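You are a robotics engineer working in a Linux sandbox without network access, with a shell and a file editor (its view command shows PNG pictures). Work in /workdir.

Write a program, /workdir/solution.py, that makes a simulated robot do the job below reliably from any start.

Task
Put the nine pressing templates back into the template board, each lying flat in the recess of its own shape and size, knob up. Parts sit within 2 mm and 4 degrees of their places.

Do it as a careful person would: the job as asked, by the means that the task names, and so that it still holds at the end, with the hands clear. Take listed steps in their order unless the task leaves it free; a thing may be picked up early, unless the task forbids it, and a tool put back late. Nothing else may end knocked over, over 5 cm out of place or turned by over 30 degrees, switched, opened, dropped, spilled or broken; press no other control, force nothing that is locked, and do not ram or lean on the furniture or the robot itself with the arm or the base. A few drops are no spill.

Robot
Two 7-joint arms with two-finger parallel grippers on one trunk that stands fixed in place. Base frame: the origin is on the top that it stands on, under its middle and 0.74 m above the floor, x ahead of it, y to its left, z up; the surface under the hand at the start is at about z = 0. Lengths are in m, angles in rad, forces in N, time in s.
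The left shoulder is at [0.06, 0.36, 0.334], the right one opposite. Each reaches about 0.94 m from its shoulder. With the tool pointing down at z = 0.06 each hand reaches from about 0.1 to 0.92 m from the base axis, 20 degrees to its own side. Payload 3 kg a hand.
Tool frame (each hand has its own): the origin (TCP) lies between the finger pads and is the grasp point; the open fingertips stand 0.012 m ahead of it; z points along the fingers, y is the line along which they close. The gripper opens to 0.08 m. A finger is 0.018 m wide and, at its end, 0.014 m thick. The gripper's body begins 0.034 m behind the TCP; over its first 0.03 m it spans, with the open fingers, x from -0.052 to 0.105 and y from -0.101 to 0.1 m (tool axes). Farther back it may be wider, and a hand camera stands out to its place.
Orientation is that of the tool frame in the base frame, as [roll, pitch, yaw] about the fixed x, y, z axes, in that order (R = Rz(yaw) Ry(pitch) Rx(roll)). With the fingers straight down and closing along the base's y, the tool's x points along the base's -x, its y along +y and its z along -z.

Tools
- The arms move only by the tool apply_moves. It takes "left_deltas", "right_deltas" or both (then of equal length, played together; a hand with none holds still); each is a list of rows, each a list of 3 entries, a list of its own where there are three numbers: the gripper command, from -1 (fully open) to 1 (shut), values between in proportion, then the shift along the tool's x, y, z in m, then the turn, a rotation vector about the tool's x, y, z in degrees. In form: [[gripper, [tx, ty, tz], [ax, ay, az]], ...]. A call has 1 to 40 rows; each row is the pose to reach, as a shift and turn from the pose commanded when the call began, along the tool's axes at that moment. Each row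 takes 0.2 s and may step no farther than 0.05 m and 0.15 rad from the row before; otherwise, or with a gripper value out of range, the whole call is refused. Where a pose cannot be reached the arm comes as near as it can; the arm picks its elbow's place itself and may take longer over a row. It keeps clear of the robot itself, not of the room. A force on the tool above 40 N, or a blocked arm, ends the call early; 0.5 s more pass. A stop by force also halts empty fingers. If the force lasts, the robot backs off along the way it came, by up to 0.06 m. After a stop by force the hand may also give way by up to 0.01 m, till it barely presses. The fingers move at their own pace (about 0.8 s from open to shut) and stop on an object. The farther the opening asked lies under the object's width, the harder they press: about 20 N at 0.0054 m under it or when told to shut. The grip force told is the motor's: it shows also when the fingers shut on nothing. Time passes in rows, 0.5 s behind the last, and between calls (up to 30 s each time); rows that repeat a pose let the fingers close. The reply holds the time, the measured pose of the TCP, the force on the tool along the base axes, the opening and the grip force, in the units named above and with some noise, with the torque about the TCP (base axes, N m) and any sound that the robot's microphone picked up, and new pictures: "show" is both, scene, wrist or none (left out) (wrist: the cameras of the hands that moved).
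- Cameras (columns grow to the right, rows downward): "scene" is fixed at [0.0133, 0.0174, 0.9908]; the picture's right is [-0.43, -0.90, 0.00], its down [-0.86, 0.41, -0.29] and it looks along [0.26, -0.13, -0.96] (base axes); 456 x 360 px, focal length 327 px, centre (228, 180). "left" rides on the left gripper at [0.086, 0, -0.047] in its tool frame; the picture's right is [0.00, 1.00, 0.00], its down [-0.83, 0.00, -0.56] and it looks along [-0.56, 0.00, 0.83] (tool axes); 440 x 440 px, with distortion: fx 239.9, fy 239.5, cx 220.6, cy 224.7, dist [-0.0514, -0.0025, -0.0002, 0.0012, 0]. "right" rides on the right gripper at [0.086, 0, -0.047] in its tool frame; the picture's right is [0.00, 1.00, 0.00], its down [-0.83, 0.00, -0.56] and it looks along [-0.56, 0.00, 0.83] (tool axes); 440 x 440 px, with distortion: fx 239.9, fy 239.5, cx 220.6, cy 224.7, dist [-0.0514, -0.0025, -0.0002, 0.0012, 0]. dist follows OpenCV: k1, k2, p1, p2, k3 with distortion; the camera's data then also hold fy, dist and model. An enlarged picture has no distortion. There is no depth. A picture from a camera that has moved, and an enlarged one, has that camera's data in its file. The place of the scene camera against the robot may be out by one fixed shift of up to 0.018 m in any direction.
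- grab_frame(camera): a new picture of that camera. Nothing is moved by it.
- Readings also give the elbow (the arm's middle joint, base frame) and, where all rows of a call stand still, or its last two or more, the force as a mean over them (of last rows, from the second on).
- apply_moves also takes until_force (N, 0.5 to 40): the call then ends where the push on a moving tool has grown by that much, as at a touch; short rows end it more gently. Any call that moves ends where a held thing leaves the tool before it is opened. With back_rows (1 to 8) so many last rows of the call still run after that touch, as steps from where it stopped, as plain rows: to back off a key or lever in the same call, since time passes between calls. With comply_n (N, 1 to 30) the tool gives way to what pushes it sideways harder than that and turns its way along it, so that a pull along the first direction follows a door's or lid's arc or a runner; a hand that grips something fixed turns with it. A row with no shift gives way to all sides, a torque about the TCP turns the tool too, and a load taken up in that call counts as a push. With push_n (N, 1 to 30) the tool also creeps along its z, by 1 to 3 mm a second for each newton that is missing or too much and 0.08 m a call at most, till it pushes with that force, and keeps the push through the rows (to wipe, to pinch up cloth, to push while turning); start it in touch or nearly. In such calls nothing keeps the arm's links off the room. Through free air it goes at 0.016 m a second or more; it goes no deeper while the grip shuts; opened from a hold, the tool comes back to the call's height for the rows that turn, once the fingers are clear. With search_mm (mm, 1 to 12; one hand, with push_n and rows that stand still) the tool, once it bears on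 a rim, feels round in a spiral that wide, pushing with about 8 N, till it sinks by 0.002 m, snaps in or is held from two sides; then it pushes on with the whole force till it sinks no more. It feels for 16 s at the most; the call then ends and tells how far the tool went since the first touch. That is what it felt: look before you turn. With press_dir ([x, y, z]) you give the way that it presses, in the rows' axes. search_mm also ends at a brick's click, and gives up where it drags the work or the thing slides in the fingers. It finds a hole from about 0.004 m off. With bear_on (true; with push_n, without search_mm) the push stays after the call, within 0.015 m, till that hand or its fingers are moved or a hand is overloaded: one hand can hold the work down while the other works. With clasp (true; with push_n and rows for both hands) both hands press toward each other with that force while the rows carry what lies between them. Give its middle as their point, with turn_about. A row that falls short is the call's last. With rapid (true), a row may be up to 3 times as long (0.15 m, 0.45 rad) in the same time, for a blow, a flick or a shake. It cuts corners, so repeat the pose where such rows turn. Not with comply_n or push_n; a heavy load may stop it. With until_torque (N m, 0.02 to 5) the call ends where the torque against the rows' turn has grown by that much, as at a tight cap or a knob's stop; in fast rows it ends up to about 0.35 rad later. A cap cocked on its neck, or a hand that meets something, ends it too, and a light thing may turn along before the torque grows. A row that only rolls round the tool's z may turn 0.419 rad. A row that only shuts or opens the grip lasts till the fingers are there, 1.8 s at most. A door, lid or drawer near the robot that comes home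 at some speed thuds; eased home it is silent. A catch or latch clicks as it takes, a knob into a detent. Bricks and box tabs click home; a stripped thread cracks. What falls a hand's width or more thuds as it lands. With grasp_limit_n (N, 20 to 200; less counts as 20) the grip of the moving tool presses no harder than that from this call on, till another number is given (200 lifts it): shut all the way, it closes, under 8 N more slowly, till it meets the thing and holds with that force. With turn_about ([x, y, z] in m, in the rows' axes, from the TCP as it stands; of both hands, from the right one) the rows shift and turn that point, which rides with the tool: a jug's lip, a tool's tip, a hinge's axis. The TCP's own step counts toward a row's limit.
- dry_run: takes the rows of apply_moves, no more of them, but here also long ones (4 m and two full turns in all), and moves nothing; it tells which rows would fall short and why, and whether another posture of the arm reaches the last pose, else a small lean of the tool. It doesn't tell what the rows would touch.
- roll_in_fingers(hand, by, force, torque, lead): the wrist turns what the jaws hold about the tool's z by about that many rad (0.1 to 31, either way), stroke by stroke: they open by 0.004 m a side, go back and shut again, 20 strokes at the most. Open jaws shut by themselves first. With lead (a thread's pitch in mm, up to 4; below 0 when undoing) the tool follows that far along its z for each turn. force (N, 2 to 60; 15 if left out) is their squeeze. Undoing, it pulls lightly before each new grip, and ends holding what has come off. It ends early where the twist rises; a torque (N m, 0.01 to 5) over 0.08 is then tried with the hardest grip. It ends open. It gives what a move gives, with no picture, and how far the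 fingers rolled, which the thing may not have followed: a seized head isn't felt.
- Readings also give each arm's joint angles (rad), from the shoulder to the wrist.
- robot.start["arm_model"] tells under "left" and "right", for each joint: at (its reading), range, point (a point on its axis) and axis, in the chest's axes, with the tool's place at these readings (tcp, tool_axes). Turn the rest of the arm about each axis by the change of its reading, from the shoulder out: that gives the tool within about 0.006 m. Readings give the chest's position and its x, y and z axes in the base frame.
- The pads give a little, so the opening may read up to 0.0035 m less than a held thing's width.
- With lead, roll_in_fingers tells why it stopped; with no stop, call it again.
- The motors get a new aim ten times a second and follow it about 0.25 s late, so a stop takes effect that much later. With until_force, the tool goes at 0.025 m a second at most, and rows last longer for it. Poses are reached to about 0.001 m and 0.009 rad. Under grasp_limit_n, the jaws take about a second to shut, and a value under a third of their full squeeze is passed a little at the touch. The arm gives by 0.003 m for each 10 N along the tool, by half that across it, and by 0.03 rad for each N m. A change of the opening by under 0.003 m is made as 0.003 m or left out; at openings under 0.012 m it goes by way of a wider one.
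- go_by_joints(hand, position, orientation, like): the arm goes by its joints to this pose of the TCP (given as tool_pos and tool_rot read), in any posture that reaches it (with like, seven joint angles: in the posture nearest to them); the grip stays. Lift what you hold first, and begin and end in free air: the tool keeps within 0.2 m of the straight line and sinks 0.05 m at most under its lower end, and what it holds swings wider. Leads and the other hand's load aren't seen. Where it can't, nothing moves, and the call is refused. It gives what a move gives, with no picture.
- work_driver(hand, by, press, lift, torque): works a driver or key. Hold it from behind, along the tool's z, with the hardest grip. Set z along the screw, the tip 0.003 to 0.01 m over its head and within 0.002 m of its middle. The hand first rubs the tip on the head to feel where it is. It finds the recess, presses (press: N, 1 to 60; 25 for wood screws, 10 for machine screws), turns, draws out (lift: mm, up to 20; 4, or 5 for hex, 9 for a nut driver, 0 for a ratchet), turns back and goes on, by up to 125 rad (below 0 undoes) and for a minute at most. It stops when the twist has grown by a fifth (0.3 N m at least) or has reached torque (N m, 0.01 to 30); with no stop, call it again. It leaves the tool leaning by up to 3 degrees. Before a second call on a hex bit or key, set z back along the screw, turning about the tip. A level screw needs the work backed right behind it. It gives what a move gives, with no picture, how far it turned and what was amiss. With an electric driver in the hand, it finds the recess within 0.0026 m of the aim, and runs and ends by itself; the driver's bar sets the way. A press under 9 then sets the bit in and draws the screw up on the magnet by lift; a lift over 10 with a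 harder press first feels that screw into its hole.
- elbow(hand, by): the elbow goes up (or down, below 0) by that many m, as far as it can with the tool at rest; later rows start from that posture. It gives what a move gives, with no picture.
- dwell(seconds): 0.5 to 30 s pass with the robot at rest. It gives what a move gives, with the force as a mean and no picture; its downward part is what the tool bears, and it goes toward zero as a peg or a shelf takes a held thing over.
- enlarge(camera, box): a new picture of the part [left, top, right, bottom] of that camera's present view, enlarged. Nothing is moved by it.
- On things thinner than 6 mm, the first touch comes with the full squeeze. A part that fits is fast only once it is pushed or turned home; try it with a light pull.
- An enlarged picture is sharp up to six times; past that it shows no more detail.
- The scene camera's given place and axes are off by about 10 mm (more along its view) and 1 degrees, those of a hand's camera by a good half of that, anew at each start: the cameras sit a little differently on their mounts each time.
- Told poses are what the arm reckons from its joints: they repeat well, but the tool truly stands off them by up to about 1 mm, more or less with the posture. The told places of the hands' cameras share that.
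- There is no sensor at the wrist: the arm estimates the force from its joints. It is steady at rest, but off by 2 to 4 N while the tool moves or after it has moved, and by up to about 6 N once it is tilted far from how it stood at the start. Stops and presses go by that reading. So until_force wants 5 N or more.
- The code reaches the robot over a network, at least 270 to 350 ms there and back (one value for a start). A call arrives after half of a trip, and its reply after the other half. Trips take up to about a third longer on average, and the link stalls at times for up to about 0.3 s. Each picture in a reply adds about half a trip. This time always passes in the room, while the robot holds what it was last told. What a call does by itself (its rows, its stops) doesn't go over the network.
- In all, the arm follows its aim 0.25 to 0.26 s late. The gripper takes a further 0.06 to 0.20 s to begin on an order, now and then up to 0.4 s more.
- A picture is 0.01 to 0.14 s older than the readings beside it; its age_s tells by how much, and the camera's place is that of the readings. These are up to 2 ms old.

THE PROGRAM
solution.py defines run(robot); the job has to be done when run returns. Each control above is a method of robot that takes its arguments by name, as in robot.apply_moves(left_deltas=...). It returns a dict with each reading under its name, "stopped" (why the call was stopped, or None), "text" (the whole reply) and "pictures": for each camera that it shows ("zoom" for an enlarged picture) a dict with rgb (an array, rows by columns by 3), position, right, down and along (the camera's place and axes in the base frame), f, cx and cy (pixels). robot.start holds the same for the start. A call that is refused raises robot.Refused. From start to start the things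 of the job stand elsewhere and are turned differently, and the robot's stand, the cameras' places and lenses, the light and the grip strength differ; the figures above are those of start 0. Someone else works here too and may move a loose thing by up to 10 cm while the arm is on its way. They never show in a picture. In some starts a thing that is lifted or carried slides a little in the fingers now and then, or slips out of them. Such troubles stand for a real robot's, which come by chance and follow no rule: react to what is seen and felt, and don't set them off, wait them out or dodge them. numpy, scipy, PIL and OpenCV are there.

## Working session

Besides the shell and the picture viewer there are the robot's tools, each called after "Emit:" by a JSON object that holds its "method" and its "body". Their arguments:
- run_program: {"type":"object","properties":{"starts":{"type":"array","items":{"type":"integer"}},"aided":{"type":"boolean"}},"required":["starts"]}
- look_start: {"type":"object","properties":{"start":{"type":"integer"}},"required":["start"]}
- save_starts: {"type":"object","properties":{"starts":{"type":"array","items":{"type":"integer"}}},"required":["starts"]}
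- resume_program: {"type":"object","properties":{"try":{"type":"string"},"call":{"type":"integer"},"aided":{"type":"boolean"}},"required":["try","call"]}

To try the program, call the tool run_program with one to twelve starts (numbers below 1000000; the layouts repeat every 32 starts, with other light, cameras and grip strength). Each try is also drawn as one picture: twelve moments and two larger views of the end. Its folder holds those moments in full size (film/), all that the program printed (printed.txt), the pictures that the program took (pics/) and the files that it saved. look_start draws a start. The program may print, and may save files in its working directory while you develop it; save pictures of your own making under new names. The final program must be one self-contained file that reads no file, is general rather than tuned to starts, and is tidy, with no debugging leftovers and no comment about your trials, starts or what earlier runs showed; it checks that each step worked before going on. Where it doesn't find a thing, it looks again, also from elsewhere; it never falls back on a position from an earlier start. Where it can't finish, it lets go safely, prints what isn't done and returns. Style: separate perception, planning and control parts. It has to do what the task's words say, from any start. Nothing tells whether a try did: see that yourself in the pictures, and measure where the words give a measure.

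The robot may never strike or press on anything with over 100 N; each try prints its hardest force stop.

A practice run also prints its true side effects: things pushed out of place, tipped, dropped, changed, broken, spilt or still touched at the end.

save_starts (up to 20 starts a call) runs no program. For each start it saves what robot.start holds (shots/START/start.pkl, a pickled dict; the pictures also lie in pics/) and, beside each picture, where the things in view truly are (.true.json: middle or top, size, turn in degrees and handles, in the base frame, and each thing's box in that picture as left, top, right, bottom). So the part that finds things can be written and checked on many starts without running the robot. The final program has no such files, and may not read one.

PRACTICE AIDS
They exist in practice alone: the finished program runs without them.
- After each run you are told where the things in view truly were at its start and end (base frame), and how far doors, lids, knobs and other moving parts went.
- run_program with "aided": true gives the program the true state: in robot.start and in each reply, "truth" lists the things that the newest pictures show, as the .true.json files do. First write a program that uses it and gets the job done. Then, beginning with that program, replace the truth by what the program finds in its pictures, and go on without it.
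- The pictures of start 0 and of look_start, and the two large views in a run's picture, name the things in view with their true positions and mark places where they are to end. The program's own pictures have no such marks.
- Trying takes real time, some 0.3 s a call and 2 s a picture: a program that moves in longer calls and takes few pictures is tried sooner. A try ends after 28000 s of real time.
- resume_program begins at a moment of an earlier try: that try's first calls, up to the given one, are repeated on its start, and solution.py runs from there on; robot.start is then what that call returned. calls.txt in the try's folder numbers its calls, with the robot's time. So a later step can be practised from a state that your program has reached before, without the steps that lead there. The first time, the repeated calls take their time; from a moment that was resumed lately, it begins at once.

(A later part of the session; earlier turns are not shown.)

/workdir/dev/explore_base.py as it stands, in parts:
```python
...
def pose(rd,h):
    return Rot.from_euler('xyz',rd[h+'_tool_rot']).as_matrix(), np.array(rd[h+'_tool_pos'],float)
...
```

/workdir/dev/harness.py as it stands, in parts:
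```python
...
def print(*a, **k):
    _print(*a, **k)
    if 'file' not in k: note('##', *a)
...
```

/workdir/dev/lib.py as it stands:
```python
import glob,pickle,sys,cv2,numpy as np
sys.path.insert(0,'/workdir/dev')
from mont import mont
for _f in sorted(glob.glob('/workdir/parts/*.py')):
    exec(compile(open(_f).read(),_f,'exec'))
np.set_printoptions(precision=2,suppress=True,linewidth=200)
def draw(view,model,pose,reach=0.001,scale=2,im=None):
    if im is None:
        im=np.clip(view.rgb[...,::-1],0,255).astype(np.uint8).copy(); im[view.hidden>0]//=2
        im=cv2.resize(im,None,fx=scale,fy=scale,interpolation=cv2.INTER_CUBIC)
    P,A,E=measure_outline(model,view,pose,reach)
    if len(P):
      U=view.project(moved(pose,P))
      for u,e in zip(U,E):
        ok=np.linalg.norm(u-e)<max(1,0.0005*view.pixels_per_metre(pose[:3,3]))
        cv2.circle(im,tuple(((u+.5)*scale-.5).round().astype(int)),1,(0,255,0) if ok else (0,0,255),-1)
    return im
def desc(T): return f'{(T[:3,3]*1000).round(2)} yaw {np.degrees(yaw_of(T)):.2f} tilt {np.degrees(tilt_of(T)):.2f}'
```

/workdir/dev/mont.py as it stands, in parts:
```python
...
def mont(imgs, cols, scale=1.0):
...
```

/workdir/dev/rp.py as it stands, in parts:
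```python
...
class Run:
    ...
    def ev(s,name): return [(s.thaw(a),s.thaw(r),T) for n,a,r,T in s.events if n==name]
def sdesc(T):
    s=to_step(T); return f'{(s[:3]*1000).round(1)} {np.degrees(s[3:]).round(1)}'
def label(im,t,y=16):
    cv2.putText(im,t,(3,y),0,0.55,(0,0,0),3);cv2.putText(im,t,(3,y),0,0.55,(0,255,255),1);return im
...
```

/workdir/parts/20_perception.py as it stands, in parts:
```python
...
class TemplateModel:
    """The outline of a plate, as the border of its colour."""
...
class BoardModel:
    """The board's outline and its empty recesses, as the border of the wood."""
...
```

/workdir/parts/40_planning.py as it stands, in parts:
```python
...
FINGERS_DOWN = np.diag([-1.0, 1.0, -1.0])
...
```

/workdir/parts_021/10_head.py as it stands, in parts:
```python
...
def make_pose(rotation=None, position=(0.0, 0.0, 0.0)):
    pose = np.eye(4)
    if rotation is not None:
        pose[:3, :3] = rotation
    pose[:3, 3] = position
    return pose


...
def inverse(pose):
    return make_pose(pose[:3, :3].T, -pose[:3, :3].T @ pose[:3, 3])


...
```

Emit:
{"method": "run_program", "body": {"starts": [14,27,28,3,22,4,16,18], "aided": true}}

```text
start 14: the program ran to its end; ended at 647 s after 348 calls; force stops 0; side effects: none; picture: runs/023_start14/film.png
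truly, at the start (base frame, m): template board middle [0.4, -0.171, 0.01], turned -92.0 degrees; cuff template middle [0.492, -0.415, 0.012], turned -121.0 degrees; placket template middle [0.19, -0.081, 0.012], turned 91.0 degrees; flap template middle [0.1, 0.021, 0.012], turned 140.0 degrees; red collar template middle [0.383, -0.42, 0.012], turned -139.0 degrees; round pocket template middle [0.489, 0.059, 0.012], turned -34.0 degrees; green collar template middle [0.374, 0.051, 0.012], turned -85.0 degrees; small pocket template middle [0.225, -0.466, 0.012], turned -132.0 degrees; medium pocket template middle [0.29, 0.033, 0.012], turned 5.0 degrees; large pocket template middle [0.256, -0.382, 0.012], turned -82.0 degrees; template leaflet middle [0.641, -0.165, 0.133], turned -90.0 degrees; cone cup middle [0.462, 0.177, 0.007], turned -90.0 degrees; brass punch middle [0.498, -0.55, 0.038], turned -90.0 degrees; black die middle [0.446, -0.55, 0.024], turned -90.0 degrees; felt pad middle [0.353, 0.191, 0.021], turned -90.0 degrees; black punch middle [0.498, -0.6, 0.038], turned -90.0 degrees
truly, at the end (base frame, m): template board middle [0.4, -0.171, 0.01], turned -92.0 degrees; cuff template middle [0.328, -0.081, 0.026], turned -91.0 degrees; placket template middle [0.327, -0.17, 0.026], turned -92.0 degrees; flap template middle [0.323, -0.257, 0.026], turned -92.0 degrees; red collar template middle [0.402, -0.084, 0.026], turned -92.0 degrees; round pocket template middle [0.4, -0.171, 0.026], turned -92.0 degrees; green collar template middle [0.396, -0.257, 0.026], turned -92.0 degrees; small pocket template middle [0.477, -0.085, 0.026], turned -92.0 degrees; medium pocket template middle [0.474, -0.173, 0.026], turned -91.0 degrees;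 large pocket template middle [0.471, -0.261, 0.026], turned -92.0 degrees; brass punch middle [0.498, -0.55, 0.038], turned -90.0 degrees; black punch middle [0.498, -0.6, 0.038], turned -90.0 degrees; black die middle [0.446, -0.55, 0.024], turned -90.0 degrees; brass die middle [0.446, -0.6, 0.024], turned -90.0 degrees; punch block middle [0.472, -0.575, 0.012], turned -90.0 degrees
medium pocket: in its recess
green collar: in its recess
red collar: in its recess
cuff: in its recess
round pocket: in its recess
small pocket: in its recess
placket: in its recess
large pocket: in its recess
flap: in its recess
All templates are in their recesses.

start 27: the program ran to its end; ended at 1005 s after 527 calls; force stops 0; side effects: none; picture: runs/023_start27/film.png
truly, at the start (base frame, m): template board middle [0.36, -0.143, 0.01], turned -90.0 degrees; cuff template middle [0.366, -0.356, 0.012], turned -3.0 degrees; placket template middle [0.034, -0.1, 0.012], turned 100.0 degrees; flap template middle [0.194, -0.04, 0.012], turned -1.0 degrees; red collar template middle [0.11, -0.211, 0.012], turned -66.0 degrees; round pocket template middle [0.106, 0.09, 0.012], turned -151.0 degrees; green collar template middle [0.417, 0.058, 0.012], turned -30.0 degrees; small pocket template middle [0.457, -0.4, 0.012], turned 16.0 degrees; medium pocket template middle [0.264, 0.077, 0.012], turned 86.0 degrees; large pocket template middle [0.237, -0.424, 0.012], turned 20.0 degrees; template leaflet middle [0.597, -0.147, 0.133], turned -90.0 degrees; brass punch middle [0.448, -0.55, 0.038], turned -90.0 degrees; black die middle [0.396, -0.55, 0.024], turned -90.0 degrees; black punch middle [0.448, -0.6, 0.038], turned -90.0 degrees; cone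 cup middle [0.412, 0.177, 0.007], turned -90.0 degrees; punch block middle [0.422, -0.575, 0.012], turned -90.0 degrees
truly, at the end (base frame, m): template board middle [0.36, -0.143, 0.01], turned -90.0 degrees; cuff template middle [0.287, -0.055, 0.026], turned -90.0 degrees; placket template middle [0.285, -0.143, 0.026], turned -90.0 degrees; flap template middle [0.285, -0.231, 0.026], turned -90.0 degrees; red collar template middle [0.36, -0.056, 0.026], turned -90.0 degrees; round pocket template middle [0.361, -0.143, 0.026], turned -90.0 degrees; green collar template middle [0.359, -0.23, 0.026], turned -89.0 degrees; small pocket template middle [0.435, -0.054, 0.026], turned -90.0 degrees; medium pocket template middle [0.433, -0.143, 0.026], turned -90.0 degrees; large pocket template middle [0.433, -0.231, 0.026], turned -90.0 degrees; brass punch middle [0.448, -0.55, 0.038], turned -90.0 degrees; black punch middle [0.448, -0.6, 0.038], turned -90.0 degrees; black die middle [0.396, -0.55, 0.024], turned -90.0 degrees; brass die middle [0.396, -0.6, 0.024], turned -90.0 degrees; punch block middle [0.422, -0.575, 0.012], turned -90.0 degrees; cone stand leaflet middle [0.586, 0.41, 0.133], turned -90.0 degrees
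round pocket: in its recess
green collar: in its recess
medium pocket: in its recess
small pocket: in its recess
large pocket: the fingers are empty
large pocket: it has left the fingers
large pocket: the fingers are empty
large pocket: it has left the fingers
large pocket: the hand can't go down from here
large pocket: in its recess
cuff: the fingers are empty
cuff: it has left the fingers
cuff: the move was stopped: stopped in row 3 (left hand): the held thing left the tool; the commanded pose is now the measured one
cuff: it has left the fingers
cuff: the fingers are empty
cuff: it has left the fingers
cuff: in its recess
flap: in its recess
placket: no route was found
placket: in its recess
red collar: in its recess
All templates are in their recesses.

start 28: the program ran to its end; ended at 753 s after 421 calls; force stops 0; side effects: none; picture: runs/023_start28/film.png
truly, at the start (base frame, m): template board middle [0.407, -0.128, 0.01], turned -91.0 degrees; cuff template middle [0.401, -0.362, 0.012], turned 65.0 degrees; placket template middle [0.296, 0.064, 0.012], turned 173.0 degrees; flap template middle [0.223, 0.104, 0.012], turned 87.0 degrees; red collar template middle [0.19, -0.144, 0.012], turned 76.0 degrees; round pocket template middle [0.427, 0.095, 0.012], turned 90.0 degrees; green collar template middle [0.094, -0.048, 0.012], turned 59.0 degrees; small pocket template middle [0.201, -0.263, 0.012], turned -15.0 degrees; medium pocket template middle [0.299, 0.146, 0.012], turned 13.0 degrees; large pocket template middle [0.318, -0.353, 0.012], turned 109.0 degrees; cone cup middle [0.462, 0.227, 0.007], turned -90.0 degrees; cone cup middle [0.462, 0.315, 0.007], turned -90.0 degrees; felt pad middle [0.353, 0.241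, 0.021], turned -90.0 degrees; template leaflet middle [0.641, -0.115, 0.133], turned -90.0 degrees; felt pad middle [0.353, 0.309, 0.021], turned -90.0 degrees; cone holder middle [0.295, 0.241, 0.031], turned -90.0 degrees
truly, at the end (base frame, m): template board middle [0.407, -0.128, 0.01], turned -91.0 degrees; cuff template middle [0.334, -0.039, 0.026], turned -91.0 degrees; placket template middle [0.334, -0.127, 0.026], turned -91.0 degrees; flap template middle [0.331, -0.215, 0.026], turned -91.0 degrees; red collar template middle [0.407, -0.041, 0.026], turned -90.0 degrees; round pocket template middle [0.407, -0.127, 0.026], turned -91.0 degrees; green collar template middle [0.404, -0.214, 0.026], turned -91.0 degrees; small pocket template middle [0.481, -0.041, 0.026], turned -91.0 degrees; medium pocket template middle [0.482, -0.128, 0.026], turned -91.0 degrees; large pocket template middle [0.48, -0.216, 0.026], turned -91.0 degrees; black punch middle [0.498, -0.55, 0.038], turned -90.0 degrees; brass punch middle [0.498, -0.5, 0.038], turned -90.0 degrees; brass die middle [0.446, -0.55, 0.024], turned -90.0 degrees; black die middle [0.446, -0.5, 0.024], turned -90.0 degrees; punch block middle [0.472, -0.525, 0.012], turned -90.0 degrees; slug pan middle [0.345, -0.614, 0.007], turned -96.0 degrees
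round pocket: it stayed 9.1 mm above its seat
round pocket: in its recess
cuff: the move was stopped: stopped (right hand): the held thing left the tool; the commanded pose is now the measured one
cuff: it has left the fingers
cuff: in its recess
medium pocket: the fingers didn't close on it
medium pocket: it doesn't lie where it was seen before
medium pocket: in its recess
placket: in its recess
flap: in its recess
red collar: in its recess
large pocket: the move was stopped: stopped (left hand): the held thing left the tool; the commanded pose is now the measured one
large pocket: it has left the fingers
large pocket: the move was stopped: stopped (left hand): the held thing left the tool; the commanded pose is now the measured one
large pocket: it has left the fingers
large pocket: in its recess
small pocket: in its recess
green collar: the move was stopped: stopped (right hand): the held thing left the tool; the commanded pose is now the measured one
green collar: it has left the fingers
green collar: in its recess
All templates are in their recesses.

start 3: the program ran to its end; ended at 795 s after 458 calls; force stops 0; side effects: none; picture: runs/023_start3/film.png
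truly, at the start (base frame, m): template board middle [0.406, -0.2, 0.01], turned -87.0 degrees; cuff template middle [0.568, -0.436, 0.012], turned 31.0 degrees; placket template middle [0.223, -0.351, 0.012], turned 42.0 degrees; flap template middle [0.233, -0.078, 0.012], turned -93.0 degrees; red collar template middle [0.185, -0.167, 0.012], turned -153.0 degrees; round pocket template middle [0.464, 0.066, 0.012], turned -179.0 degrees; green collar template middle [0.253, 0.02, 0.012], turned 160.0 degrees; small pocket template middle [0.325, -0.413, 0.012], turned -19.0 degrees; medium pocket template middle [0.12, -0.038, 0.012], turned -2.0 degrees; large pocket template middle [0.221, -0.261, 0.012], turned -106.0 degrees; template leaflet middle [0.641, -0.165, 0.133], turned -90.0 degrees; brass punch middle [0.498, -0.55, 0.038], turned -90.0 degrees; black die middle [0.446, -0.55, 0.024], turned -90.0 degrees; black punch middle [0.498, -0.6, 0.038], turned -90.0 degrees; brass die middle [0.446, -0.6, 0.024], turned -90.0 degrees; punch block middle [0.472, -0.575, 0.012], turned -90.0 degrees
truly, at the end (base frame, m): template board middle [0.406, -0.2, 0.01], turned -87.0 degrees; cuff template middle [0.327, -0.116, 0.026], turned -87.0 degrees; placket template middle [0.332, -0.205, 0.026], turned -87.0 degrees; flap template middle [0.336, -0.292, 0.026], turned -87.0 degrees; red collar template middle [0.401, -0.114, 0.026], turned -87.0 degrees; round pocket template middle [0.406, -0.201, 0.026], turned -87.0 degrees; green collar template middle [0.409, -0.287, 0.026], turned -87.0 degrees; small pocket template middle [0.475, -0.108, 0.026], turned -87.0 degrees; medium pocket template middle [0.479, -0.196, 0.026], turned -86.0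 degrees; large pocket template middle [0.484, -0.285, 0.026], turned -87.0 degrees; brass punch middle [0.498, -0.55, 0.038], turned -90.0 degrees; black punch middle [0.498, -0.6, 0.038], turned -90.0 degrees; black die middle [0.446, -0.55, 0.024], turned -90.0 degrees; brass die middle [0.446, -0.6, 0.024], turned -90.0 degrees; punch block middle [0.472, -0.575, 0.012], turned -90.0 degrees
green collar: in its recess
round pocket: the fingers didn't close on it
round pocket: it doesn't lie where it was seen before
round pocket: in its recess
flap: in its recess
small pocket: it stayed 3.3 mm above its seat
small pocket: the fingers are empty
small pocket: it has left the fingers
small pocket: in its recess
cuff: it stayed 3.2 mm above its seat
cuff: the move was stopped: stopped (right hand): the held thing left the tool; the commanded pose is now the measured one
cuff: it has left the fingers
cuff: the fingers are empty
cuff: it has left the fingers
cuff: in its recess
red collar: in its recess
placket: in its recess
large pocket: in its recess
medium pocket: the move was stopped: stopped (right hand): the held thing left the tool; the commanded pose is now the measured one
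medium pocket: it has left the fingers
medium pocket: in its recess
All templates are in their recesses.

start 22: the program ran to its end; ended at 629 s after 349 calls; force stops 0; side effects: none; picture: runs/023_start22/film.png
truly, at the start (base frame, m): template board middle [0.404, -0.127, 0.01], turned -93.0 degrees; cuff template middle [0.573, -0.376, 0.012], turned 168.0 degrees; placket template middle [0.191, -0.141, 0.012], turned 174.0 degrees; flap template middle [0.224, 0.075, 0.012], turned -38.0 degrees; red collar template middle [0.179, -0.264, 0.012], turned 24.0 degrees; round pocket template middle [0.444, 0.122, 0.012], turned -6.0 degrees; green collar template middle [0.132, 0.052, 0.012], turned -176.0 degrees; small pocket template middle [0.419, -0.353, 0.012], turned -58.0 degrees; medium pocket template middle [0.35, 0.124, 0.012], turned 130.0 degrees; large pocket template middle [0.201, -0.049, 0.012], turned 63.0 degrees; brass punch middle [0.498, -0.5, 0.038], turned -90.0 degrees; black punch middle [0.498, -0.55, 0.038], turned -90.0 degrees; black die middle [0.446, -0.5, 0.024], turned -90.0 degrees; template leaflet middle [0.641, -0.115, 0.133], turned -90.0 degrees; brass die middle [0.446, -0.55, 0.024], turned -90.0 degrees; punch block middle [0.472, -0.525, 0.012], turned -90.0 degrees
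truly, at the end (base frame, m): template board middle [0.404, -0.127, 0.01], turned -93.0 degrees; cuff template middle [0.335, -0.035, 0.026], turned -93.0 degrees; placket template middle [0.331, -0.123, 0.026], turned -93.0 degrees; flap template middle [0.324, -0.211, 0.026], turned -93.0 degrees; red collar template middle [0.408, -0.04, 0.026], turned -93.0 degrees; round pocket template middle [0.404, -0.127, 0.026], turned -93.0 degrees; green collar template middle [0.399, -0.214, 0.026], turned -93.0 degrees; small pocket template middle [0.483, -0.042, 0.026], turned -92.0 degrees; medium pocket template middle [0.478, -0.13, 0.026], turned -93.0 degrees; large pocket template middle [0.473, -0.218, 0.026], turned -94.0 degrees; black punch middle [0.498, -0.55, 0.038], turned -90.0 degrees; brass punch middle [0.498, -0.5, 0.038], turned -90.0 degrees; brass die middle [0.446, -0.55, 0.024], turned -90.0 degrees; black die middle [0.446, -0.5, 0.024], turned -90.0 degrees; punch block middle [0.472, -0.525, 0.012], turned -90.0 degrees; slug pan middle [0.345, -0.614, 0.007], turned -96.0 degrees
round pocket: in its recess
small pocket: in its recess
medium pocket: in its recess
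green collar: in its recess
flap: in its recess
large pocket: in its recess
placket: in its recess
red collar: in its recess
cuff: the fingers are empty
cuff: it has left the fingers
cuff: in its recess
All templates are in their recesses.

start 4: the program ran to its end; ended at 527 s after 313 calls; force stops 0; side effects: none; picture: runs/023_start4/film.png
truly, at the start (base frame, m): template board middle [0.364, -0.128, 0.01], turned -93.0 degrees; cuff template middle [0.477, -0.375, 0.012], turned -141.0 degrees; placket template middle [0.171, 0.003, 0.012], turned 10.0 degrees; flap template middle [0.271, 0.141, 0.012], turned 109.0 degrees; red collar template middle [0.142, -0.169, 0.012], turned -116.0 degrees; round pocket template middle [0.178, 0.109, 0.012], turned 111.0 degrees; green collar template middle [0.427, 0.09, 0.012], turned 61.0 degrees; small pocket template middle [0.384, -0.313, 0.012], turned -109.0 degrees; medium pocket template middle [0.185, -0.069, 0.012], turned -117.0 degrees; large pocket template middle [0.282, -0.362, 0.012], turned -129.0 degrees; brass punch middle [0.498, -0.5, 0.038], turned -90.0 degrees; black die middle [0.446, -0.5, 0.024], turned -90.0 degrees; black punch middle [0.498, -0.55, 0.038], turned -90.0 degrees; cone cup middle [0.462, 0.227, 0.007], turned -90.0 degrees; brass die middle [0.446, -0.55, 0.024], turned -90.0 degrees; punch block middle [0.472, -0.525, 0.012], turned -90.0 degrees
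truly, at the end (base frame, m): template board middle [0.364, -0.128, 0.01], turned -93.0 degrees; cuff template middle [0.294, -0.037, 0.026], turned -92.0 degrees; placket template middle [0.29, -0.125, 0.026], turned -93.0 degrees; flap template middle [0.285, -0.212, 0.026], turned -92.0 degrees; red collar template middle [0.366, -0.041, 0.026], turned -93.0 degrees; round pocket template middle [0.364, -0.128, 0.026], turned -93.0 degrees; green collar template middle [0.359, -0.215, 0.026], turned -92.0 degrees; small pocket template middle [0.442, -0.043, 0.026], turned -93.0 degrees; medium pocket template middle [0.438, -0.131, 0.026], turned -93.0 degrees; large pocket template middle [0.434, -0.22, 0.026], turned -93.0 degrees; black punch middle [0.498, -0.55, 0.038], turned -90.0 degrees; brass punch middle [0.498, -0.5, 0.038], turned -90.0 degrees; brass die middle [0.446, -0.55, 0.024], turned -90.0 degrees; black die middle [0.446, -0.5, 0.024], turned -90.0 degrees; punch block middle [0.472, -0.525, 0.012], turned -90.0 degrees; slug pan middle [0.345, -0.614, 0.007], turned -96.0 degrees
round pocket: in its recess
small pocket: in its recess
green collar: in its recess
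placket: in its recess
medium pocket: in its recess
cuff: in its recess
flap: in its recess
large pocket: in its recess
red collar: in its recess
All templates are in their recesses.

start 16: the program ran to its end; ended at 549 s after 324 calls; force stops 0; side effects: none; picture: runs/023_start16/film.png
truly, at the start (base frame, m): template board middle [0.384, -0.1, 0.01], turned -90.0 degrees; cuff template middle [0.197, -0.27, 0.012], turned -111.0 degrees; placket template middle [0.127, -0.161, 0.012], turned -78.0 degrees; flap template middle [0.236, 0.177, 0.012], turned -174.0 degrees; red collar template middle [0.21, -0.167, 0.012], turned 162.0 degrees; round pocket template middle [0.485, 0.117, 0.012], turned -58.0 degrees; green collar template middle [0.386, 0.114, 0.012], turned -127.0 degrees; small pocket template middle [0.472, -0.328, 0.012], turned 158.0 degrees; medium pocket template middle [0.191, 0.017, 0.012], turned -116.0 degrees; large pocket template middle [0.321, -0.328, 0.012], turned 125.0 degrees; brass punch middle [0.498, -0.5, 0.038], turned -90.0 degrees; template leaflet middle [0.634, -0.125, 0.133], turned -90.0 degrees; black punch middle [0.498, -0.55, 0.038], turned -90.0 degrees; black die middle [0.446, -0.5, 0.024], turned -90.0 degrees; punch block middle [0.472, -0.525, 0.012], turned -90.0 degrees; cone cup middle [0.462, 0.227, 0.007], turned -90.0 degrees
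truly, at the end (base frame, m): template board middle [0.384, -0.1, 0.01], turned -90.0 degrees; cuff template middle [0.311, -0.011, 0.026], turned -90.0 degrees; placket template middle [0.311, -0.1, 0.026], turned -91.0 degrees; flap template middle [0.309, -0.187, 0.026], turned -90.0 degrees; red collar template middle [0.383, -0.012, 0.026], turned -90.0 degrees; round pocket template middle [0.385, -0.1, 0.026], turned -90.0 degrees; green collar template middle [0.383, -0.187, 0.026], turned -90.0 degrees; small pocket template middle [0.458, -0.012, 0.026], turned -91.0 degrees; medium pocket template middle [0.458, -0.1, 0.026], turned -90.0 degrees; large pocket template middle [0.457, -0.188, 0.026], turned -91.0 degrees; black punch middle [0.498, -0.55, 0.038], turned -90.0 degrees; brass punch middle [0.498, -0.5, 0.038], turned -90.0 degrees; brass die middle [0.446, -0.55, 0.024], turned -90.0 degrees; black die middle [0.446, -0.5, 0.024], turned -90.0 degrees; punch block middle [0.472, -0.525, 0.012], turned -90.0 degrees; slug pan middle [0.345, -0.614, 0.007], turned -96.0 degrees
medium pocket: in its recess
green collar: in its recess
round pocket: in its recess
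small pocket: in its recess
flap: in its recess
red collar: in its recess
large pocket: in its recess
placket: in its recess
cuff: in its recess
All templates are in their recesses.

start 18: the program ran to its end; ended at 629 s after 349 calls; force stops 0; side effects: none; picture: runs/023_start18/film.png
truly, at the start (base frame, m): template board middle [0.4, -0.161, 0.01], turned -87.0 degrees; cuff template middle [0.191, -0.297, 0.012], turned 82.0 degrees; placket template middle [0.116, -0.104, 0.012], turned 107.0 degrees; flap template middle [0.223, -0.007, 0.012], turned -114.0 degrees; red collar template middle [0.356, -0.422, 0.012], turned 147.0 degrees; round pocket template middle [0.204, 0.179, 0.012], turned 122.0 degrees; green collar template middle [0.377, 0.129, 0.012], turned 47.0 degrees; small pocket template middle [0.439, -0.366, 0.012], turned 7.0 degrees; medium pocket template middle [0.172, 0.094, 0.012], turned 11.0 degrees; large pocket template middle [0.167, -0.209, 0.012], turned 105.0 degrees; template leaflet middle [0.641, -0.115, 0.133], turned -90.0 degrees; brass punch middle [0.498, -0.5, 0.038], turned -90.0 degrees; black die middle [0.446, -0.5, 0.024], turned -90.0 degrees; black punch middle [0.498, -0.55, 0.038], turned -90.0 degrees; punch block middle [0.472, -0.525, 0.012], turned -90.0 degrees; brass die middle [0.446, -0.55, 0.024], turned -90.0 degrees
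truly, at the end (base frame, m): template board middle [0.4, -0.161, 0.01], turned -87.0 degrees; cuff template middle [0.321, -0.076, 0.026], turned -87.0 degrees; placket template middle [0.326, -0.165, 0.026], turned -88.0 degrees; flap template middle [0.329, -0.253, 0.026], turned -87.0 degrees; red collar template middle [0.395, -0.074, 0.026], turned -87.0 degrees; round pocket template middle [0.4, -0.161, 0.026], turned -88.0 degrees; green collar template middle [0.402, -0.248, 0.026], turned -88.0 degrees; small pocket template middle [0.47, -0.069, 0.026], turned -87.0 degrees; medium pocket template middle [0.473, -0.158, 0.026], turned -88.0 degrees; large pocket template middle [0.477, -0.246, 0.026], turned -87.0 degrees; black punch middle [0.498, -0.55, 0.038], turned -90.0 degrees; brass punch middle [0.498, -0.5, 0.038], turned -90.0 degrees; brass die middle [0.446, -0.55, 0.024], turned -90.0 degrees; black die middle [0.446, -0.5, 0.024], turned -90.0 degrees; punch block middle [0.472, -0.525, 0.012], turned -90.0 degrees; slug pan middle [0.345, -0.614, 0.007], turned -96.0 degrees
medium pocket: in its recess
round pocket: in its recess
green collar: in its recess
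small pocket: in its recess
red collar: in its recess
flap: it doesn't lie where it was seen before
flap: in its recess
large pocket: in its recess
placket: in its recess
cuff: it stayed 6.2 mm above its seat
cuff: in its recess
All templates are in their recesses.
```

```bash
cd /workdir && grep -nE "large pocket|cuff|lower|DRY|REFUSED|plan_route" runs/023_start27/notes.txt | sed -n '8,90p' | cut -c1-200
```

```text
51:[326s c171 p38] refit_template large pocket sup 1.00 n134 [ 236.1 -424.5   -0.3] y19.7 t0.0 TRUE [ 237. -424.   12.] y20.0 t0 (0.2s)
53:[336s c176 p38] ## large pocket: the fingers are empty
54:[336s c176 p38] ## large pocket: it has left the fingers
55:[343s c181 p39] search large pocket [ 267.5 -432.8   -1.6] y14.5 t0.1 1.0 (0.4s)
56:[343s c181 p39] clues large pocket [[0.267, -0.433, -0.002], [0.271, -0.431, 0.019], [0.114, -0.234, 0.019]] TRUE [ 268. -433.   12.] y15.0 t0 (0.5s)
57:[348s c184 p40] search large pocket [ 268.1 -433.5    0. ] y14.7 t0.1 1.0 (0.5s)
58:[348s c184 p40] refit_template large pocket sup 1.00 n134 [ 268.1 -433.5    0. ] y14.7 t0.0 TRUE [ 268. -433.   12.] y15.0 t0 (0.2s)
59:[348s c184 p40] examine large pocket at [ 0.27 -0.43 -0.  ] -> [ 268.1 -433.5    0. ] y14.7 t0.0 TRUE [ 268. -433.   12.] y15.0 t0 (4.5s)
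60:[348s c184 p40] plan large pocket 4.3 left flip 0 lean 0.25 spot None (11.5s)
63:[397s c203 p43] ## large pocket: the fingers are empty
64:[397s c203 p43] ## large pocket: it has left the fingers
65:[404s c208 p44] search large pocket None None (0.4s)
66:[404s c208 p44] clues large pocket [[0.183, -0.375, 0.019]] TRUE [ 185. -380.   14.] y137.0 t136 (0.5s)
67:[418s c213 p45] search large pocket None None (0.3s)
68:[439s c225 p48] fit_fallen large pocket 4 views sup 0.85 n425 [ 178.8 -374.9   22.3] y137.6 t136.2 (2.2s)
69:[439s c225 p48] examine large pocket at [ 0.18 -0.37  0.02] -> [ 178.8 -374.9   22.3] y137.6 t136.2 TRUE [ 185. -380.   14.] y137.0 t136 (33.3s)
70:[439s c225 p48] plan_rescue large pocket 7.1 right tool [ 200.3 -384.6   41. ] y-123.7 t140.1 grasp [-29.09   7.35   2.  ] w4 o38 -> [209.8  97.2  23. ] y171.4 t49.8 (0.7s)
71:[439s c225 p48] plan large pocket 7.1 right flip 0 lean 1.72 spot [209.8  97.2  23. ] y171.4 t49.8 (0.7s)
72:[445s c227 p48] DRY right hand would fall short: row 2 (row 2: the arm would meet the robot's body; short by 0.003 m and 0.0 rad; no clear posture reaches the last pose from here; it does with the 
73:[445s c227 p48] ## large pocket: the hand can't go down from here
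74:[450s c230 p49] search large pocket None None (0.4s)
75:[450s c230 p49] clues large pocket [[0.183, -0.374, 0.019]] TRUE [ 185. -380.   14.] y137.0 t136 (0.4s)
76:[455s c233 p50] search large pocket None None (0.3s)
77:[468s c242 p53] fit_fallen large pocket 4 views sup 0.92 n461 [ 178.6 -375.1   22.9] y137.5 t136.5 (2.3s)
78:[468s c242 p53] examine large pocket at [ 0.18 -0.37  0.02] -> [ 178.6 -375.1   22.9] y137.5 t136.5 TRUE [ 185. -380.   14.] y137.0 t136 (21.8s)
79:[468s c242 p53] plan_rescue large pocket 7.1 right tool [ 207.3 -376.8   41.3] y-113.9 t133.8 grasp [-28.87  18.06   2.  ] w4 o38 -> [209.8  97.2  24. ] y-169.7 t49.8 (0.8s)
80:[468s c242 p53] plan large pocket 7.1 right flip 0 lean 1.70 spot [209.8  97.2  24. ] y-169.7 t49.8 (0.8s)
81:[488s c250 p53] REFUSED go_by_joints it found no way there; nothing moved
82:[488s c250 p53] plan_route right refused 1 stops 2 from [-0.34 -0.05  0.8   2.62  0.28  1.21 -2.41] to [-0.36  0.76  1.19  2.45 -0.03  0.57 -3.37] (0.0s)
83:[499s c255 p53] lower height 0.2 off [-0.9 -0.2 -0.4] [ 0.  -0.3 -0. ] F[1.3, -0.8, 5.4] q[-0.13  0.9   1.01  2.44 -0.15  0.37 -3.29] (7.3s)
84:[510s c261 p54] search large pocket [212.2  94.1  -2.1] y170.2 t0.3 1.0 (0.4s)
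85:[510s c261 p54] clues large pocket [[0.212, 0.094, -0.002], [0.216, 0.088, 0.019]] TRUE [213.  95.  12.] y171.0 t0 (0.5s)
86:[518s c265 p55] search large pocket [213.1  94.3   0.1] y170.5 t0.2 1.0 (0.2s)
87:[518s c265 p55] refit_template large pocket sup 1.00 n134 [213.1  94.3   0.1] y170.5 t0.0 TRUE [213.  95.  12.] y171.0 t0 (0.1s)
88:[518s c265 p55] examine large pocket at [ 0.21  0.09 -0.  ] -> [213.1  94.3   0.1] y170.5 t0.0 TRUE [213.  95.  12.] y171.0 t0 (5.7s)
89:[518s c265 p55] plan large pocket 1.2 right flip 0 lean 0.00 spot None (1.3s)
90:[538s c274 p56] fit_grip large pocket sup 0.99 n78 change [0.4 0.3 0.8] [ 0.6  0.2 -0.1] w0.0146 (0.1s)
91:[547s c278 p57] fit_grip large pocket sup 0.96 n77 change [ 0.1 -0.2  0.2] [ 0.   0.1 -0.2] w0.0146 (0.0s)
94:[556s c284 p57] lower height 0.3 off [0.3 0.2 0.3] [ 0.3  0.1 -0.2] F[-1.5, -1.2, 2.5] q[ 0.21  0.3   0.08  2.69 -0.19  0.16 -0.04] (11.1s)
96:[562s c288 p58] is_seated large pocket True sup 1.00 n134 [ 0.1 -0.2  0.5] [0.  0.  0.3] tilt 0.1 TRUE [ 433. -231.   26.] y-90.0 t0 (0.1s)
97:[562s c288 p58] ## large pocket: in its recess
98:[562s c288 p58] plan cuff 1.4 left flip 0 lean 0.00 spot None (2.8s)
99:[578s c294 p59] refit_template cuff sup 0.97 n126 [ 365.9 -356.1    0.8] y-2.8 t0.0 TRUE [ 366. -356.   12.] y-3.0 t0 (0.1s)
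101:[589s c300 p59] ## cuff: the fingers are empty
102:[589s c300 p59] ## cuff: it has left the fingers
103:[594s c304 p60] search cuff [ 367.2 -352.8    1.2] y-10.9 t0.0 0.97 (2.8s)
104:[594s c304 p60] clues cuff [[0.367, -0.353, 0.001], [0.368, -0.353, 0.019], [0.147, -0.357, 0.019], [0.673, -0.427, 0.019], [0.362, -0.142, 0.019], [0.105, -0.429, 0.019], [0.102, -0.287, 0.019]] 
105:[601s c307 p61] search cuff [ 367.  -352.2    0.6] y-10.8 t0.3 0.91 (3.8s)
106:[601s c307 p61] refit_template cuff sup 0.91 n118 [ 367.  -352.2    0.5] y-10.8 t0.0 TRUE [ 367. -352.   12.] y-11.0 t0 (0.1s)
107:[623s c317 p64] fit_fallen cuff 4 views sup 0.70 n349 [ 366.4 -352.7    0.6] y-10.8 t0.4 (4.0s)
108:[623s c317 p64] search cuff [ 366.3 -352.8    0.5] y-10.9 t0.1 0.79 (3.0s)
109:[623s c317 p64] refit_template cuff sup 0.69 n341 [ 366.4 -352.7    0.6] y-10.9 t0.0 TRUE [ 367. -352.   12.] y-11.0 t0 (0.2s)
110:[623s c317 p64] examine cuff at [ 0.37 -0.35  0.  ] -> [ 366.4 -352.7    0.6] y-10.9 t0.0 TRUE [ 367. -352.   12.] y-11.0 t0 (36.5s)
111:[623s c317 p64] plan cuff 1.4 left flip 0 lean 0.00 spot None (2.0s)
112:[646s c326 p65] fit_grip cuff sup 0.81 n58 change [-0.1  0.1 -2.1] [0.2 0.5 0.6] w0.0146 (0.3s)
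113:[653s c330 p66] fit_grip cuff sup 0.80 n56 change [ 0.6 -0.2  0.2] [-0.1  0.1  0.1] w0.0146 (0.1s)
116:[656s c332 p66] ## cuff: the move was stopped: stopped in row 3 (left hand): the held thing left the tool; the commanded pose is now the measured one
117:[656s c332 p66] ## cuff: it has left the fingers
118:[664s c337 p67] search cuff [283.9 -56.6  17.8] y-90.0 t0.0 0.8 (4.5s)
119:[664s c337 p67] clues cuff [[0.284, -0.057, 0.018], [0.398, 0.142, 0.019], [0.064, -0.003, 0.019], [0.417, 0.185, 0.019], [0.097, -0.273, 0.019]] TRUE [286. -54.  26.] y-90.0 t0 (4.5s)
120:[675s c341 p68] search cuff [286.1 -55.3  15.8] y-89.3 t0.5 0.95 (3.8s)
121:[675s c341 p68] refit_template cuff sup 0.94 n122 [285.9 -55.3  15.1] y-90.0 t0.0 TRUE [286. -54.  26.] y-90.0 t0 (0.1s)
122:[675s c341 p68] examine cuff at [ 0.28 -0.06  0.02] -> [285.9 -55.3  15.1] y-90.0 t0.0 TRUE [286. -54.  26.] y-90.0 t0 (11.9s)
123:[675s c341 p68] plan cuff 0.4 right flip 0 lean 0.00 spot None (0.5s)
125:[696s c349 p68] ## cuff: the fingers are empty
126:[696s c349 p68] ## cuff: it has left the fingers
127:[704s c354 p69] search cuff [287.7 -53.3  17.1] y-90.2 t0.0 0.74 (2.7s)
128:[704s c354 p69] clues cuff [[0.288, -0.053, 0.017], [0.399, 0.143, 0.019], [0.368, -0.231, 0.019], [0.486, 0.03, 0.019], [0.119, -0.296, 0.019], [0.416, 0.187, 0.019], [0.398, 0.221, 0.019]] TRUE 
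129:[711s c357 p70] search cuff [286.5 -54.5  13.2] y-89.9 t0.1 0.98 (4.4s)
130:[711s c357 p70] refit_template cuff sup 0.98 n128 [286.5 -54.5  13.4] y-89.9 t0.0 TRUE [287. -54.  26.] y-90.0 t0 (0.1s)
131:[711s c357 p70] examine cuff at [ 0.29 -0.05  0.02] -> [286.5 -54.5  13.4] y-89.9 t0.0 TRUE [287. -54.  26.] y-90.0 t0 (10.3s)
132:[711s c357 p70] plan cuff 0.5 right flip 0 lean 0.00 spot None (0.5s)
133:[730s c365 p71] fit_grip cuff sup 0.96 n72 change [ 0.2 -0.   2. ] [ 0.5 -0.1 -0.2] w0.0146 (0.0s)
134:[734s c368 p72] fit_grip cuff sup 0.94 n72 change [ 0.  -0.2  0.1] [0.1 0.1 0.1] w0.0146 (0.2s)
137:[744s c374 p72] lower height 1.1 off [-0.4  0.   1.1] [-0.1  0.2 -0. ] F[-2.2, 0.4, 1.6] q[ 0.71  0.29  0.15  2.74 -0.25  0.13  1.8 ] (12.2s)
139:[749s c378 p73] is_seated cuff True sup 1.00 n115 [0.3 0.3 0.5] [ 0.  -0.   0.1] tilt 0.1 TRUE [287. -55.  26.] y-90.0 t0 (0.1s)
140:[749s c378 p73] ## cuff: in its recess
146:[786s c397 p76] lower height 0.6 off [0.4 0.5 0.6] [-0.2 -0.1  0.1] F[0.5, 0.2, 3.5] q[ 0.97  0.72  0.24  1.86 -0.27  0.59  0.15] (8.4s)
151:[798s c403 p77] REFUSED go_by_joints it found no way there; nothing moved
152:[798s c403 p77] plan_route left refused 1 stops 4 from [ 0.3   0.47  0.96  2.28 -0.49  0.75 -2.27] to [ 0.56  0.46  0.95  2.47 -0.78  0.53 -2.7 ] (0.3s)
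153:[804s c406 p77] REFUSED go_by_joints it found no way there; nothing moved
154:[804s c406 p77] plan_route left refused 2 stops 2 from [ 0.83  0.33  0.58  2.45 -0.57  0.56 -2.4 ] to [ 0.56  0.46  0.95  2.47 -0.78  0.53 -2.7 ] (0.0s)
155:[806s c408 p77] REFUSED go_by_joints it found no way there; nothing moved
```

```bash
cd /workdir && grep -n -B5 -A5 "stayed" runs/023_start28/notes.txt runs/023_start3/notes.txt runs/023_start18/notes.txt | cut -d/ -f2- | sed 's/notes.txt//' | cut -c1-200
```

```text
023_start28/-15-[158s c80 p23] fit_grip round pocket sup 0.85 n62 change [-0.1 -0.5 -0.2] [-0.1  0.   0.5] w0.0144 (0.2s)
023_start28/-16-[164s c83 p24] fit_grip round pocket sup 1.00 n73 change [-0.7  0.2  0.8] [-0.1  0.1  0.1] w0.0144 (0.0s)
023_start28/-17-[164s c83 p24] sight_board [ 407.8 -127.2   19.1] y-90.7 t0.2 sup 0.74 n233 (0.1s)
023_start28/-18-[172s c89 p24] stopped apply_moves stopped in row 3 (right hand): the force on the tool changed by as much as was a
023_start28/-19-[172s c89 p24] lower height 9.1 off [0.1 0.2 9.1] [-0.4  0.1  0.1] F[-0.9, -1.8, 4.3] q[ 0.42  0.31  0.13  2.63 -0.17  0.21  1.6 ] (9.7s)
023_start28/:20:[172s c89 p24] ## round pocket: it stayed 9.1 mm above its seat
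023_start28/-21-[177s c93 p25] fit_grip round pocket sup 1.00 n74 change [ 0.3  0.3 -8.5] [-0.2  0.4 -0.3] w0.0139 (0.2s)
023_start28/-22-[177s c93 p25] sight_board [ 407.7 -127.3   19. ] y-90.7 t0.1 sup 0.71 n235 (0.1s)
023_start28/-23-[186s c99 p25] stopped apply_moves stopped in row 8 (right hand): the force on the tool changed by as much as was a
023_start28/-24-[186s c99 p25] lower height 0.5 off [-0.  -0.2  0.5] [ 0.1 -0.2 -0.3] F[2.9, -0.9, 2.5] q[ 0.45  0.31  0.1   2.63 -0.21  0.21  1.65] (11.3s)
023_start28/-25-[191s c103 p26] sight_board [ 407.4 -127.1   19. ] y-90.7 t0.1 sup 0.85 n246 (0.0s)
--
023_start3/-50-[296s c163 p38] fit_grip small pocket sup 1.00 n43 change [-0.3 -2.3 -4. ] [-0.6 -0.7 -1.9] w0.0141 (0.3s)
023_start3/-51-[303s c167 p39] fit_grip small pocket sup 0.95 n42 change [ 0.3  0.6 -2.2] [-0.  -0.6 -1.6] w0.0141 (0.2s)
023_start3/-52-[303s c167 p39] sight_board [ 405.6 -200.2   19.2] y-87.1 t0.0 sup 0.83 n176 (0.0s)
023_start3/-53-[312s c173 p39] stopped apply_moves stopped in row 7 (right hand): the force on the tool changed by as much as was a
023_start3/-54-[312s c173 p39] lower height 3.3 off [ 0.3 -0.9  3.3] [-0.2 -0.2  0.3] F[-3.8, -1.5, 2.2] q[0.2  0.45 0.28 2.32 0.17 0.54 0.72] (9.7s)
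023_start3/:55:[312s c173 p39] ## small pocket: it stayed 3.3 mm above its seat
023_start3/-56-[317s c177 p40] fit_grip small pocket sup 0.88 n38 change [-0.3  0.4  0.3] [ 0.   0.  -0.4] w0.0138 (0.8s)
023_start3/-57-[317s c177 p40] sight_board [ 406.  -200.4   19.1] y-87.1 t0.0 sup 0.83 n167 (0.2s)
023_start3/-58-[324s c182 p40] stopped apply_moves stopped in row 4 (right hand): the force on the tool changed by as much as was a
023_start3/-59-[324s c182 p40] lower height 6.9 off [-0.1 -0.6  6.9] [0.  0.2 0.1] F[-0.7, -0.2, 0.8] q[0.2  0.44 0.28 2.33 0.18 0.54 0.71] (7.2s)
023_start3/-60-[330s c186 p41] sight_board [ 405.6 -200.3   19.3] y-87.1 t0.1 sup 0.99 n153 (0.1s)
--
023_start3/-90-[415s c238 p51] fit_grip cuff sup 0.62 n54 change [-0.5  1.  -1.6] [ 0.3  0.2 -0.5] w0.0144 (0.4s)
023_start3/-91-[430s c245 p52] fit_grip cuff sup 0.70 n61 change [-0.4 -0.3 -0.2] [-0.2 -0.1  2.8] w0.0144 (0.3s)
023_start3/-92-[430s c245 p52] sight_board [ 405.3 -199.9   19.2] y-87.1 t0.0 sup 0.79 n147 (0.1s)
023_start3/-93-[439s c251 p52] stopped apply_moves stopped in row 6 (right hand): the force on the tool changed by as much as was a
023_start3/-94-[439s c251 p52] lower height 3.2 off [-0.3  0.6  3.2] [0.  0.1 0.3] F[0.5, -2.4, 1.5] q[ 1.64  0.37 -0.65  2.85  0.38 -0.07 -2.15] (12.0s)
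023_start3/:95:[439s c251 p52] ## cuff: it stayed 3.2 mm above its seat
023_start3/-96-[448s c254 p52] stopped go_by_joints stopped (right hand): the held thing left the tool; the commanded pose is now th
023_start3/-97-[448s c254 p52] posture off [ 0.83  0.37  0.33  2.1  -2.33  0.22 -0.87] [ 0.65 -0.02 -0.69  0.29  0.88  0.01 -0.34]
023_start3/-98-[448s c254 p52] ## cuff: the move was stopped: stopped (right hand): the held thing left the tool; the commanded pose is now the measured one
023_start3/-99-[448s c254 p52] ## cuff: it has left the fingers
023_start3/-100-[454s c258 p53] search cuff [277.5  98.8   0.2] y-33.6 t0.0 0.95 (2.6s)
--
023_start18/-101-[562s c306 p61] fit_grip cuff sup 0.92 n78 change [-0.7  1.  -0.6] [-5.3  0.2  0. ] w0.0147 (0.3s)
023_start18/-102-[570s c310 p62] fit_grip cuff sup 0.99 n85 change [-0.2 -0.4 -0.1] [-0.2  0.1  0.1] w0.0147 (0.0s)
023_start18/-103-[570s c310 p62] sight_board [ 401.4 -159.6   18.3] y-87.4 t0.1 sup 0.70 n98 (0.0s)
023_start18/-104-[579s c316 p62] stopped apply_moves stopped in row 5 (right hand): the force on the tool changed by as much as was a
023_start18/-105-[579s c316 p62] lower height 6.2 off [0.5 0.5 6.2] [-0.3 -0.2 -0.2] F[-1.2, 0.3, -0.1] q[ 0.9   0.27 -0.14  2.74 -0.49  0.07  0.87] (8.3s)
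023_start18/:106:[579s c316 p62] ## cuff: it stayed 6.2 mm above its seat
023_start18/-107-[584s c320 p63] fit_grip cuff sup 0.98 n83 change [-0.4  1.5  0.2] [2.8 0.4 0.1] w0.0147 (0.3s)
023_start18/-108-[584s c320 p63] sight_board [ 401.8 -159.5   18.4] y-87.4 t0.1 sup 0.71 n101 (0.0s)
023_start18/-109-[593s c326 p63] stopped apply_moves stopped in row 5 (right hand): the force on the tool changed by as much as was a
023_start18/-110-[593s c326 p63] lower height 6.4 off [0.3 0.5 6.4] [0.  0.2 0. ] F[-1.5, 1.7, 0.2] q[ 0.8   0.27 -0.02  2.74 -0.36  0.11  0.74] (10.4s)
023_start18/-111-[598s c330 p64] sight_board [ 401.  -160.4   19.1] y-87.4 t0.0 sup 0.96 n110 (0.0s)
```

```bash
cd /workdir && sed -n '94,114p' runs/023_start18/notes.txt | cut -c1-200; cd dev; cat > e47.py <<'EOF'
from rp import *
ims=[];R=Run(sys.argv[1]);ids=list(map(int,sys.argv[2:]))
for (t,v,g),f,_ in R.ev('fit_grip'):
    if v.id in ids:
        im=draw(v,TemplateModel(t),f.pose,0.001,scale=2)
        for (vv,seated,loose),r,T in R.ev('sight_board'):
            if vv.id==v.id: im=draw(v,BoardModel(seated,loose),r,0.002,scale=2,im=im)
        print(v.id,sdesc(g@make_pose(FINGERS_DOWN)),'->',sdesc(inverse(v.tool)@f.pose@make_pose(FINGERS_DOWN)),'normal in tool',(inverse(v.tool)@f.pose)[:3,2])
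        ims.append(label(cv2.resize(im,(640,640)),f'{v.id}'))
cv2.imwrite('../view/a.png',mont(ims,3))
EOF
python3 e47.py 23_18 61 62 63
```

```text
[501s c278 p58] ## placket: in its recess
[501s c278 p58] plan cuff 7.6 right flip 0 lean 0.85 spot [299.5  39.2   0. ] y90.0 t0.0 (6.0s)
[517s c283 p59] refit_template cuff sup 0.97 n120 [ 191.7 -297.3    1.5] y82.0 t0.0 TRUE [ 191. -297.   12.] y82.0 t0 (0.1s)
[538s c293 p59] stopped apply_moves stopped in row 12 (right hand): the force on the tool changed by as much as was 
[538s c293 p59] lower height 1.5 off [ 0.2 -0.3  1.5] [0.2 0.  0.2] F[-0.1, 0.2, -0.4] q[0.41 0.76 0.45 1.96 0.2  1.18 0.53] (6.0s)
[542s c295 p59] plan cuff 0.3 right flip 0 lean 0.00 spot None (1.1s)
[550s c299 p60] refit_template cuff sup 0.90 n104 [299.8  39.7   1.9] y90.0 t6.3 TRUE [299.  39.  12.] y90.0 t0 (0.1s)
[562s c306 p61] fit_grip cuff sup 0.92 n78 change [-0.7  1.  -0.6] [-5.3  0.2  0. ] w0.0147 (0.3s)
[570s c310 p62] fit_grip cuff sup 0.99 n85 change [-0.2 -0.4 -0.1] [-0.2  0.1  0.1] w0.0147 (0.0s)
[570s c310 p62] sight_board [ 401.4 -159.6   18.3] y-87.4 t0.1 sup 0.70 n98 (0.0s)
[579s c316 p62] stopped apply_moves stopped in row 5 (right hand): the force on the tool changed by as much as was a
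[579s c316 p62] lower height 6.2 off [0.5 0.5 6.2] [-0.3 -0.2 -0.2] F[-1.2, 0.3, -0.1] q[ 0.9   0.27 -0.14  2.74 -0.49  0.07  0.87] (8.3s)
[579s c316 p62] ## cuff: it stayed 6.2 mm above its seat
[584s c320 p63] fit_grip cuff sup 0.98 n83 change [-0.4  1.5  0.2] [2.8 0.4 0.1] w0.0147 (0.3s)
[584s c320 p63] sight_board [ 401.8 -159.5   18.4] y-87.4 t0.1 sup 0.71 n101 (0.0s)
[593s c326 p63] stopped apply_moves stopped in row 5 (right hand): the force on the tool changed by as much as was a
[593s c326 p63] lower height 6.4 off [0.3 0.5 6.4] [0.  0.2 0. ] F[-1.5, 1.7, 0.2] q[ 0.8   0.27 -0.02  2.74 -0.36  0.11  0.74] (10.4s)
[598s c330 p64] sight_board [ 401.  -160.4   19.1] y-87.4 t0.0 sup 0.96 n110 (0.0s)
[598s c330 p64] is_seated cuff True sup 0.90 n104 [-0.2 -0.9  0. ] [-0.   0.1  0.1] tilt 3.7 TRUE [321. -76.  26.] y-87.0 t0 (0.1s)
[598s c330 p64] ## cuff: in its recess
[603s c333 p65] search_moved_board [ 399.9 -161.    19.5] y-87.4 t0.1 (0.4s)
61 [ 0.3  0.1 21.4] [ -0.1   0.2 109.7] -> [-0.8  0.4 22. ] [  3.3   5.4 109.6] normal in tool [-0.09 -0.04 -1.  ]
62 [-0.8  0.4 22. ] [  3.3   5.4 109.6] -> [-0.5  0.7 22. ] [  3.4   5.7 109.4] normal in tool [-0.09 -0.04 -1.  ]
63 [-0.5  0.7 22. ] [  3.4   5.7 109.4] -> [-2.   0.5 22. ] [  1.1   3.3 109.4] normal in tool [-0.04 -0.03 -1.  ]
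```

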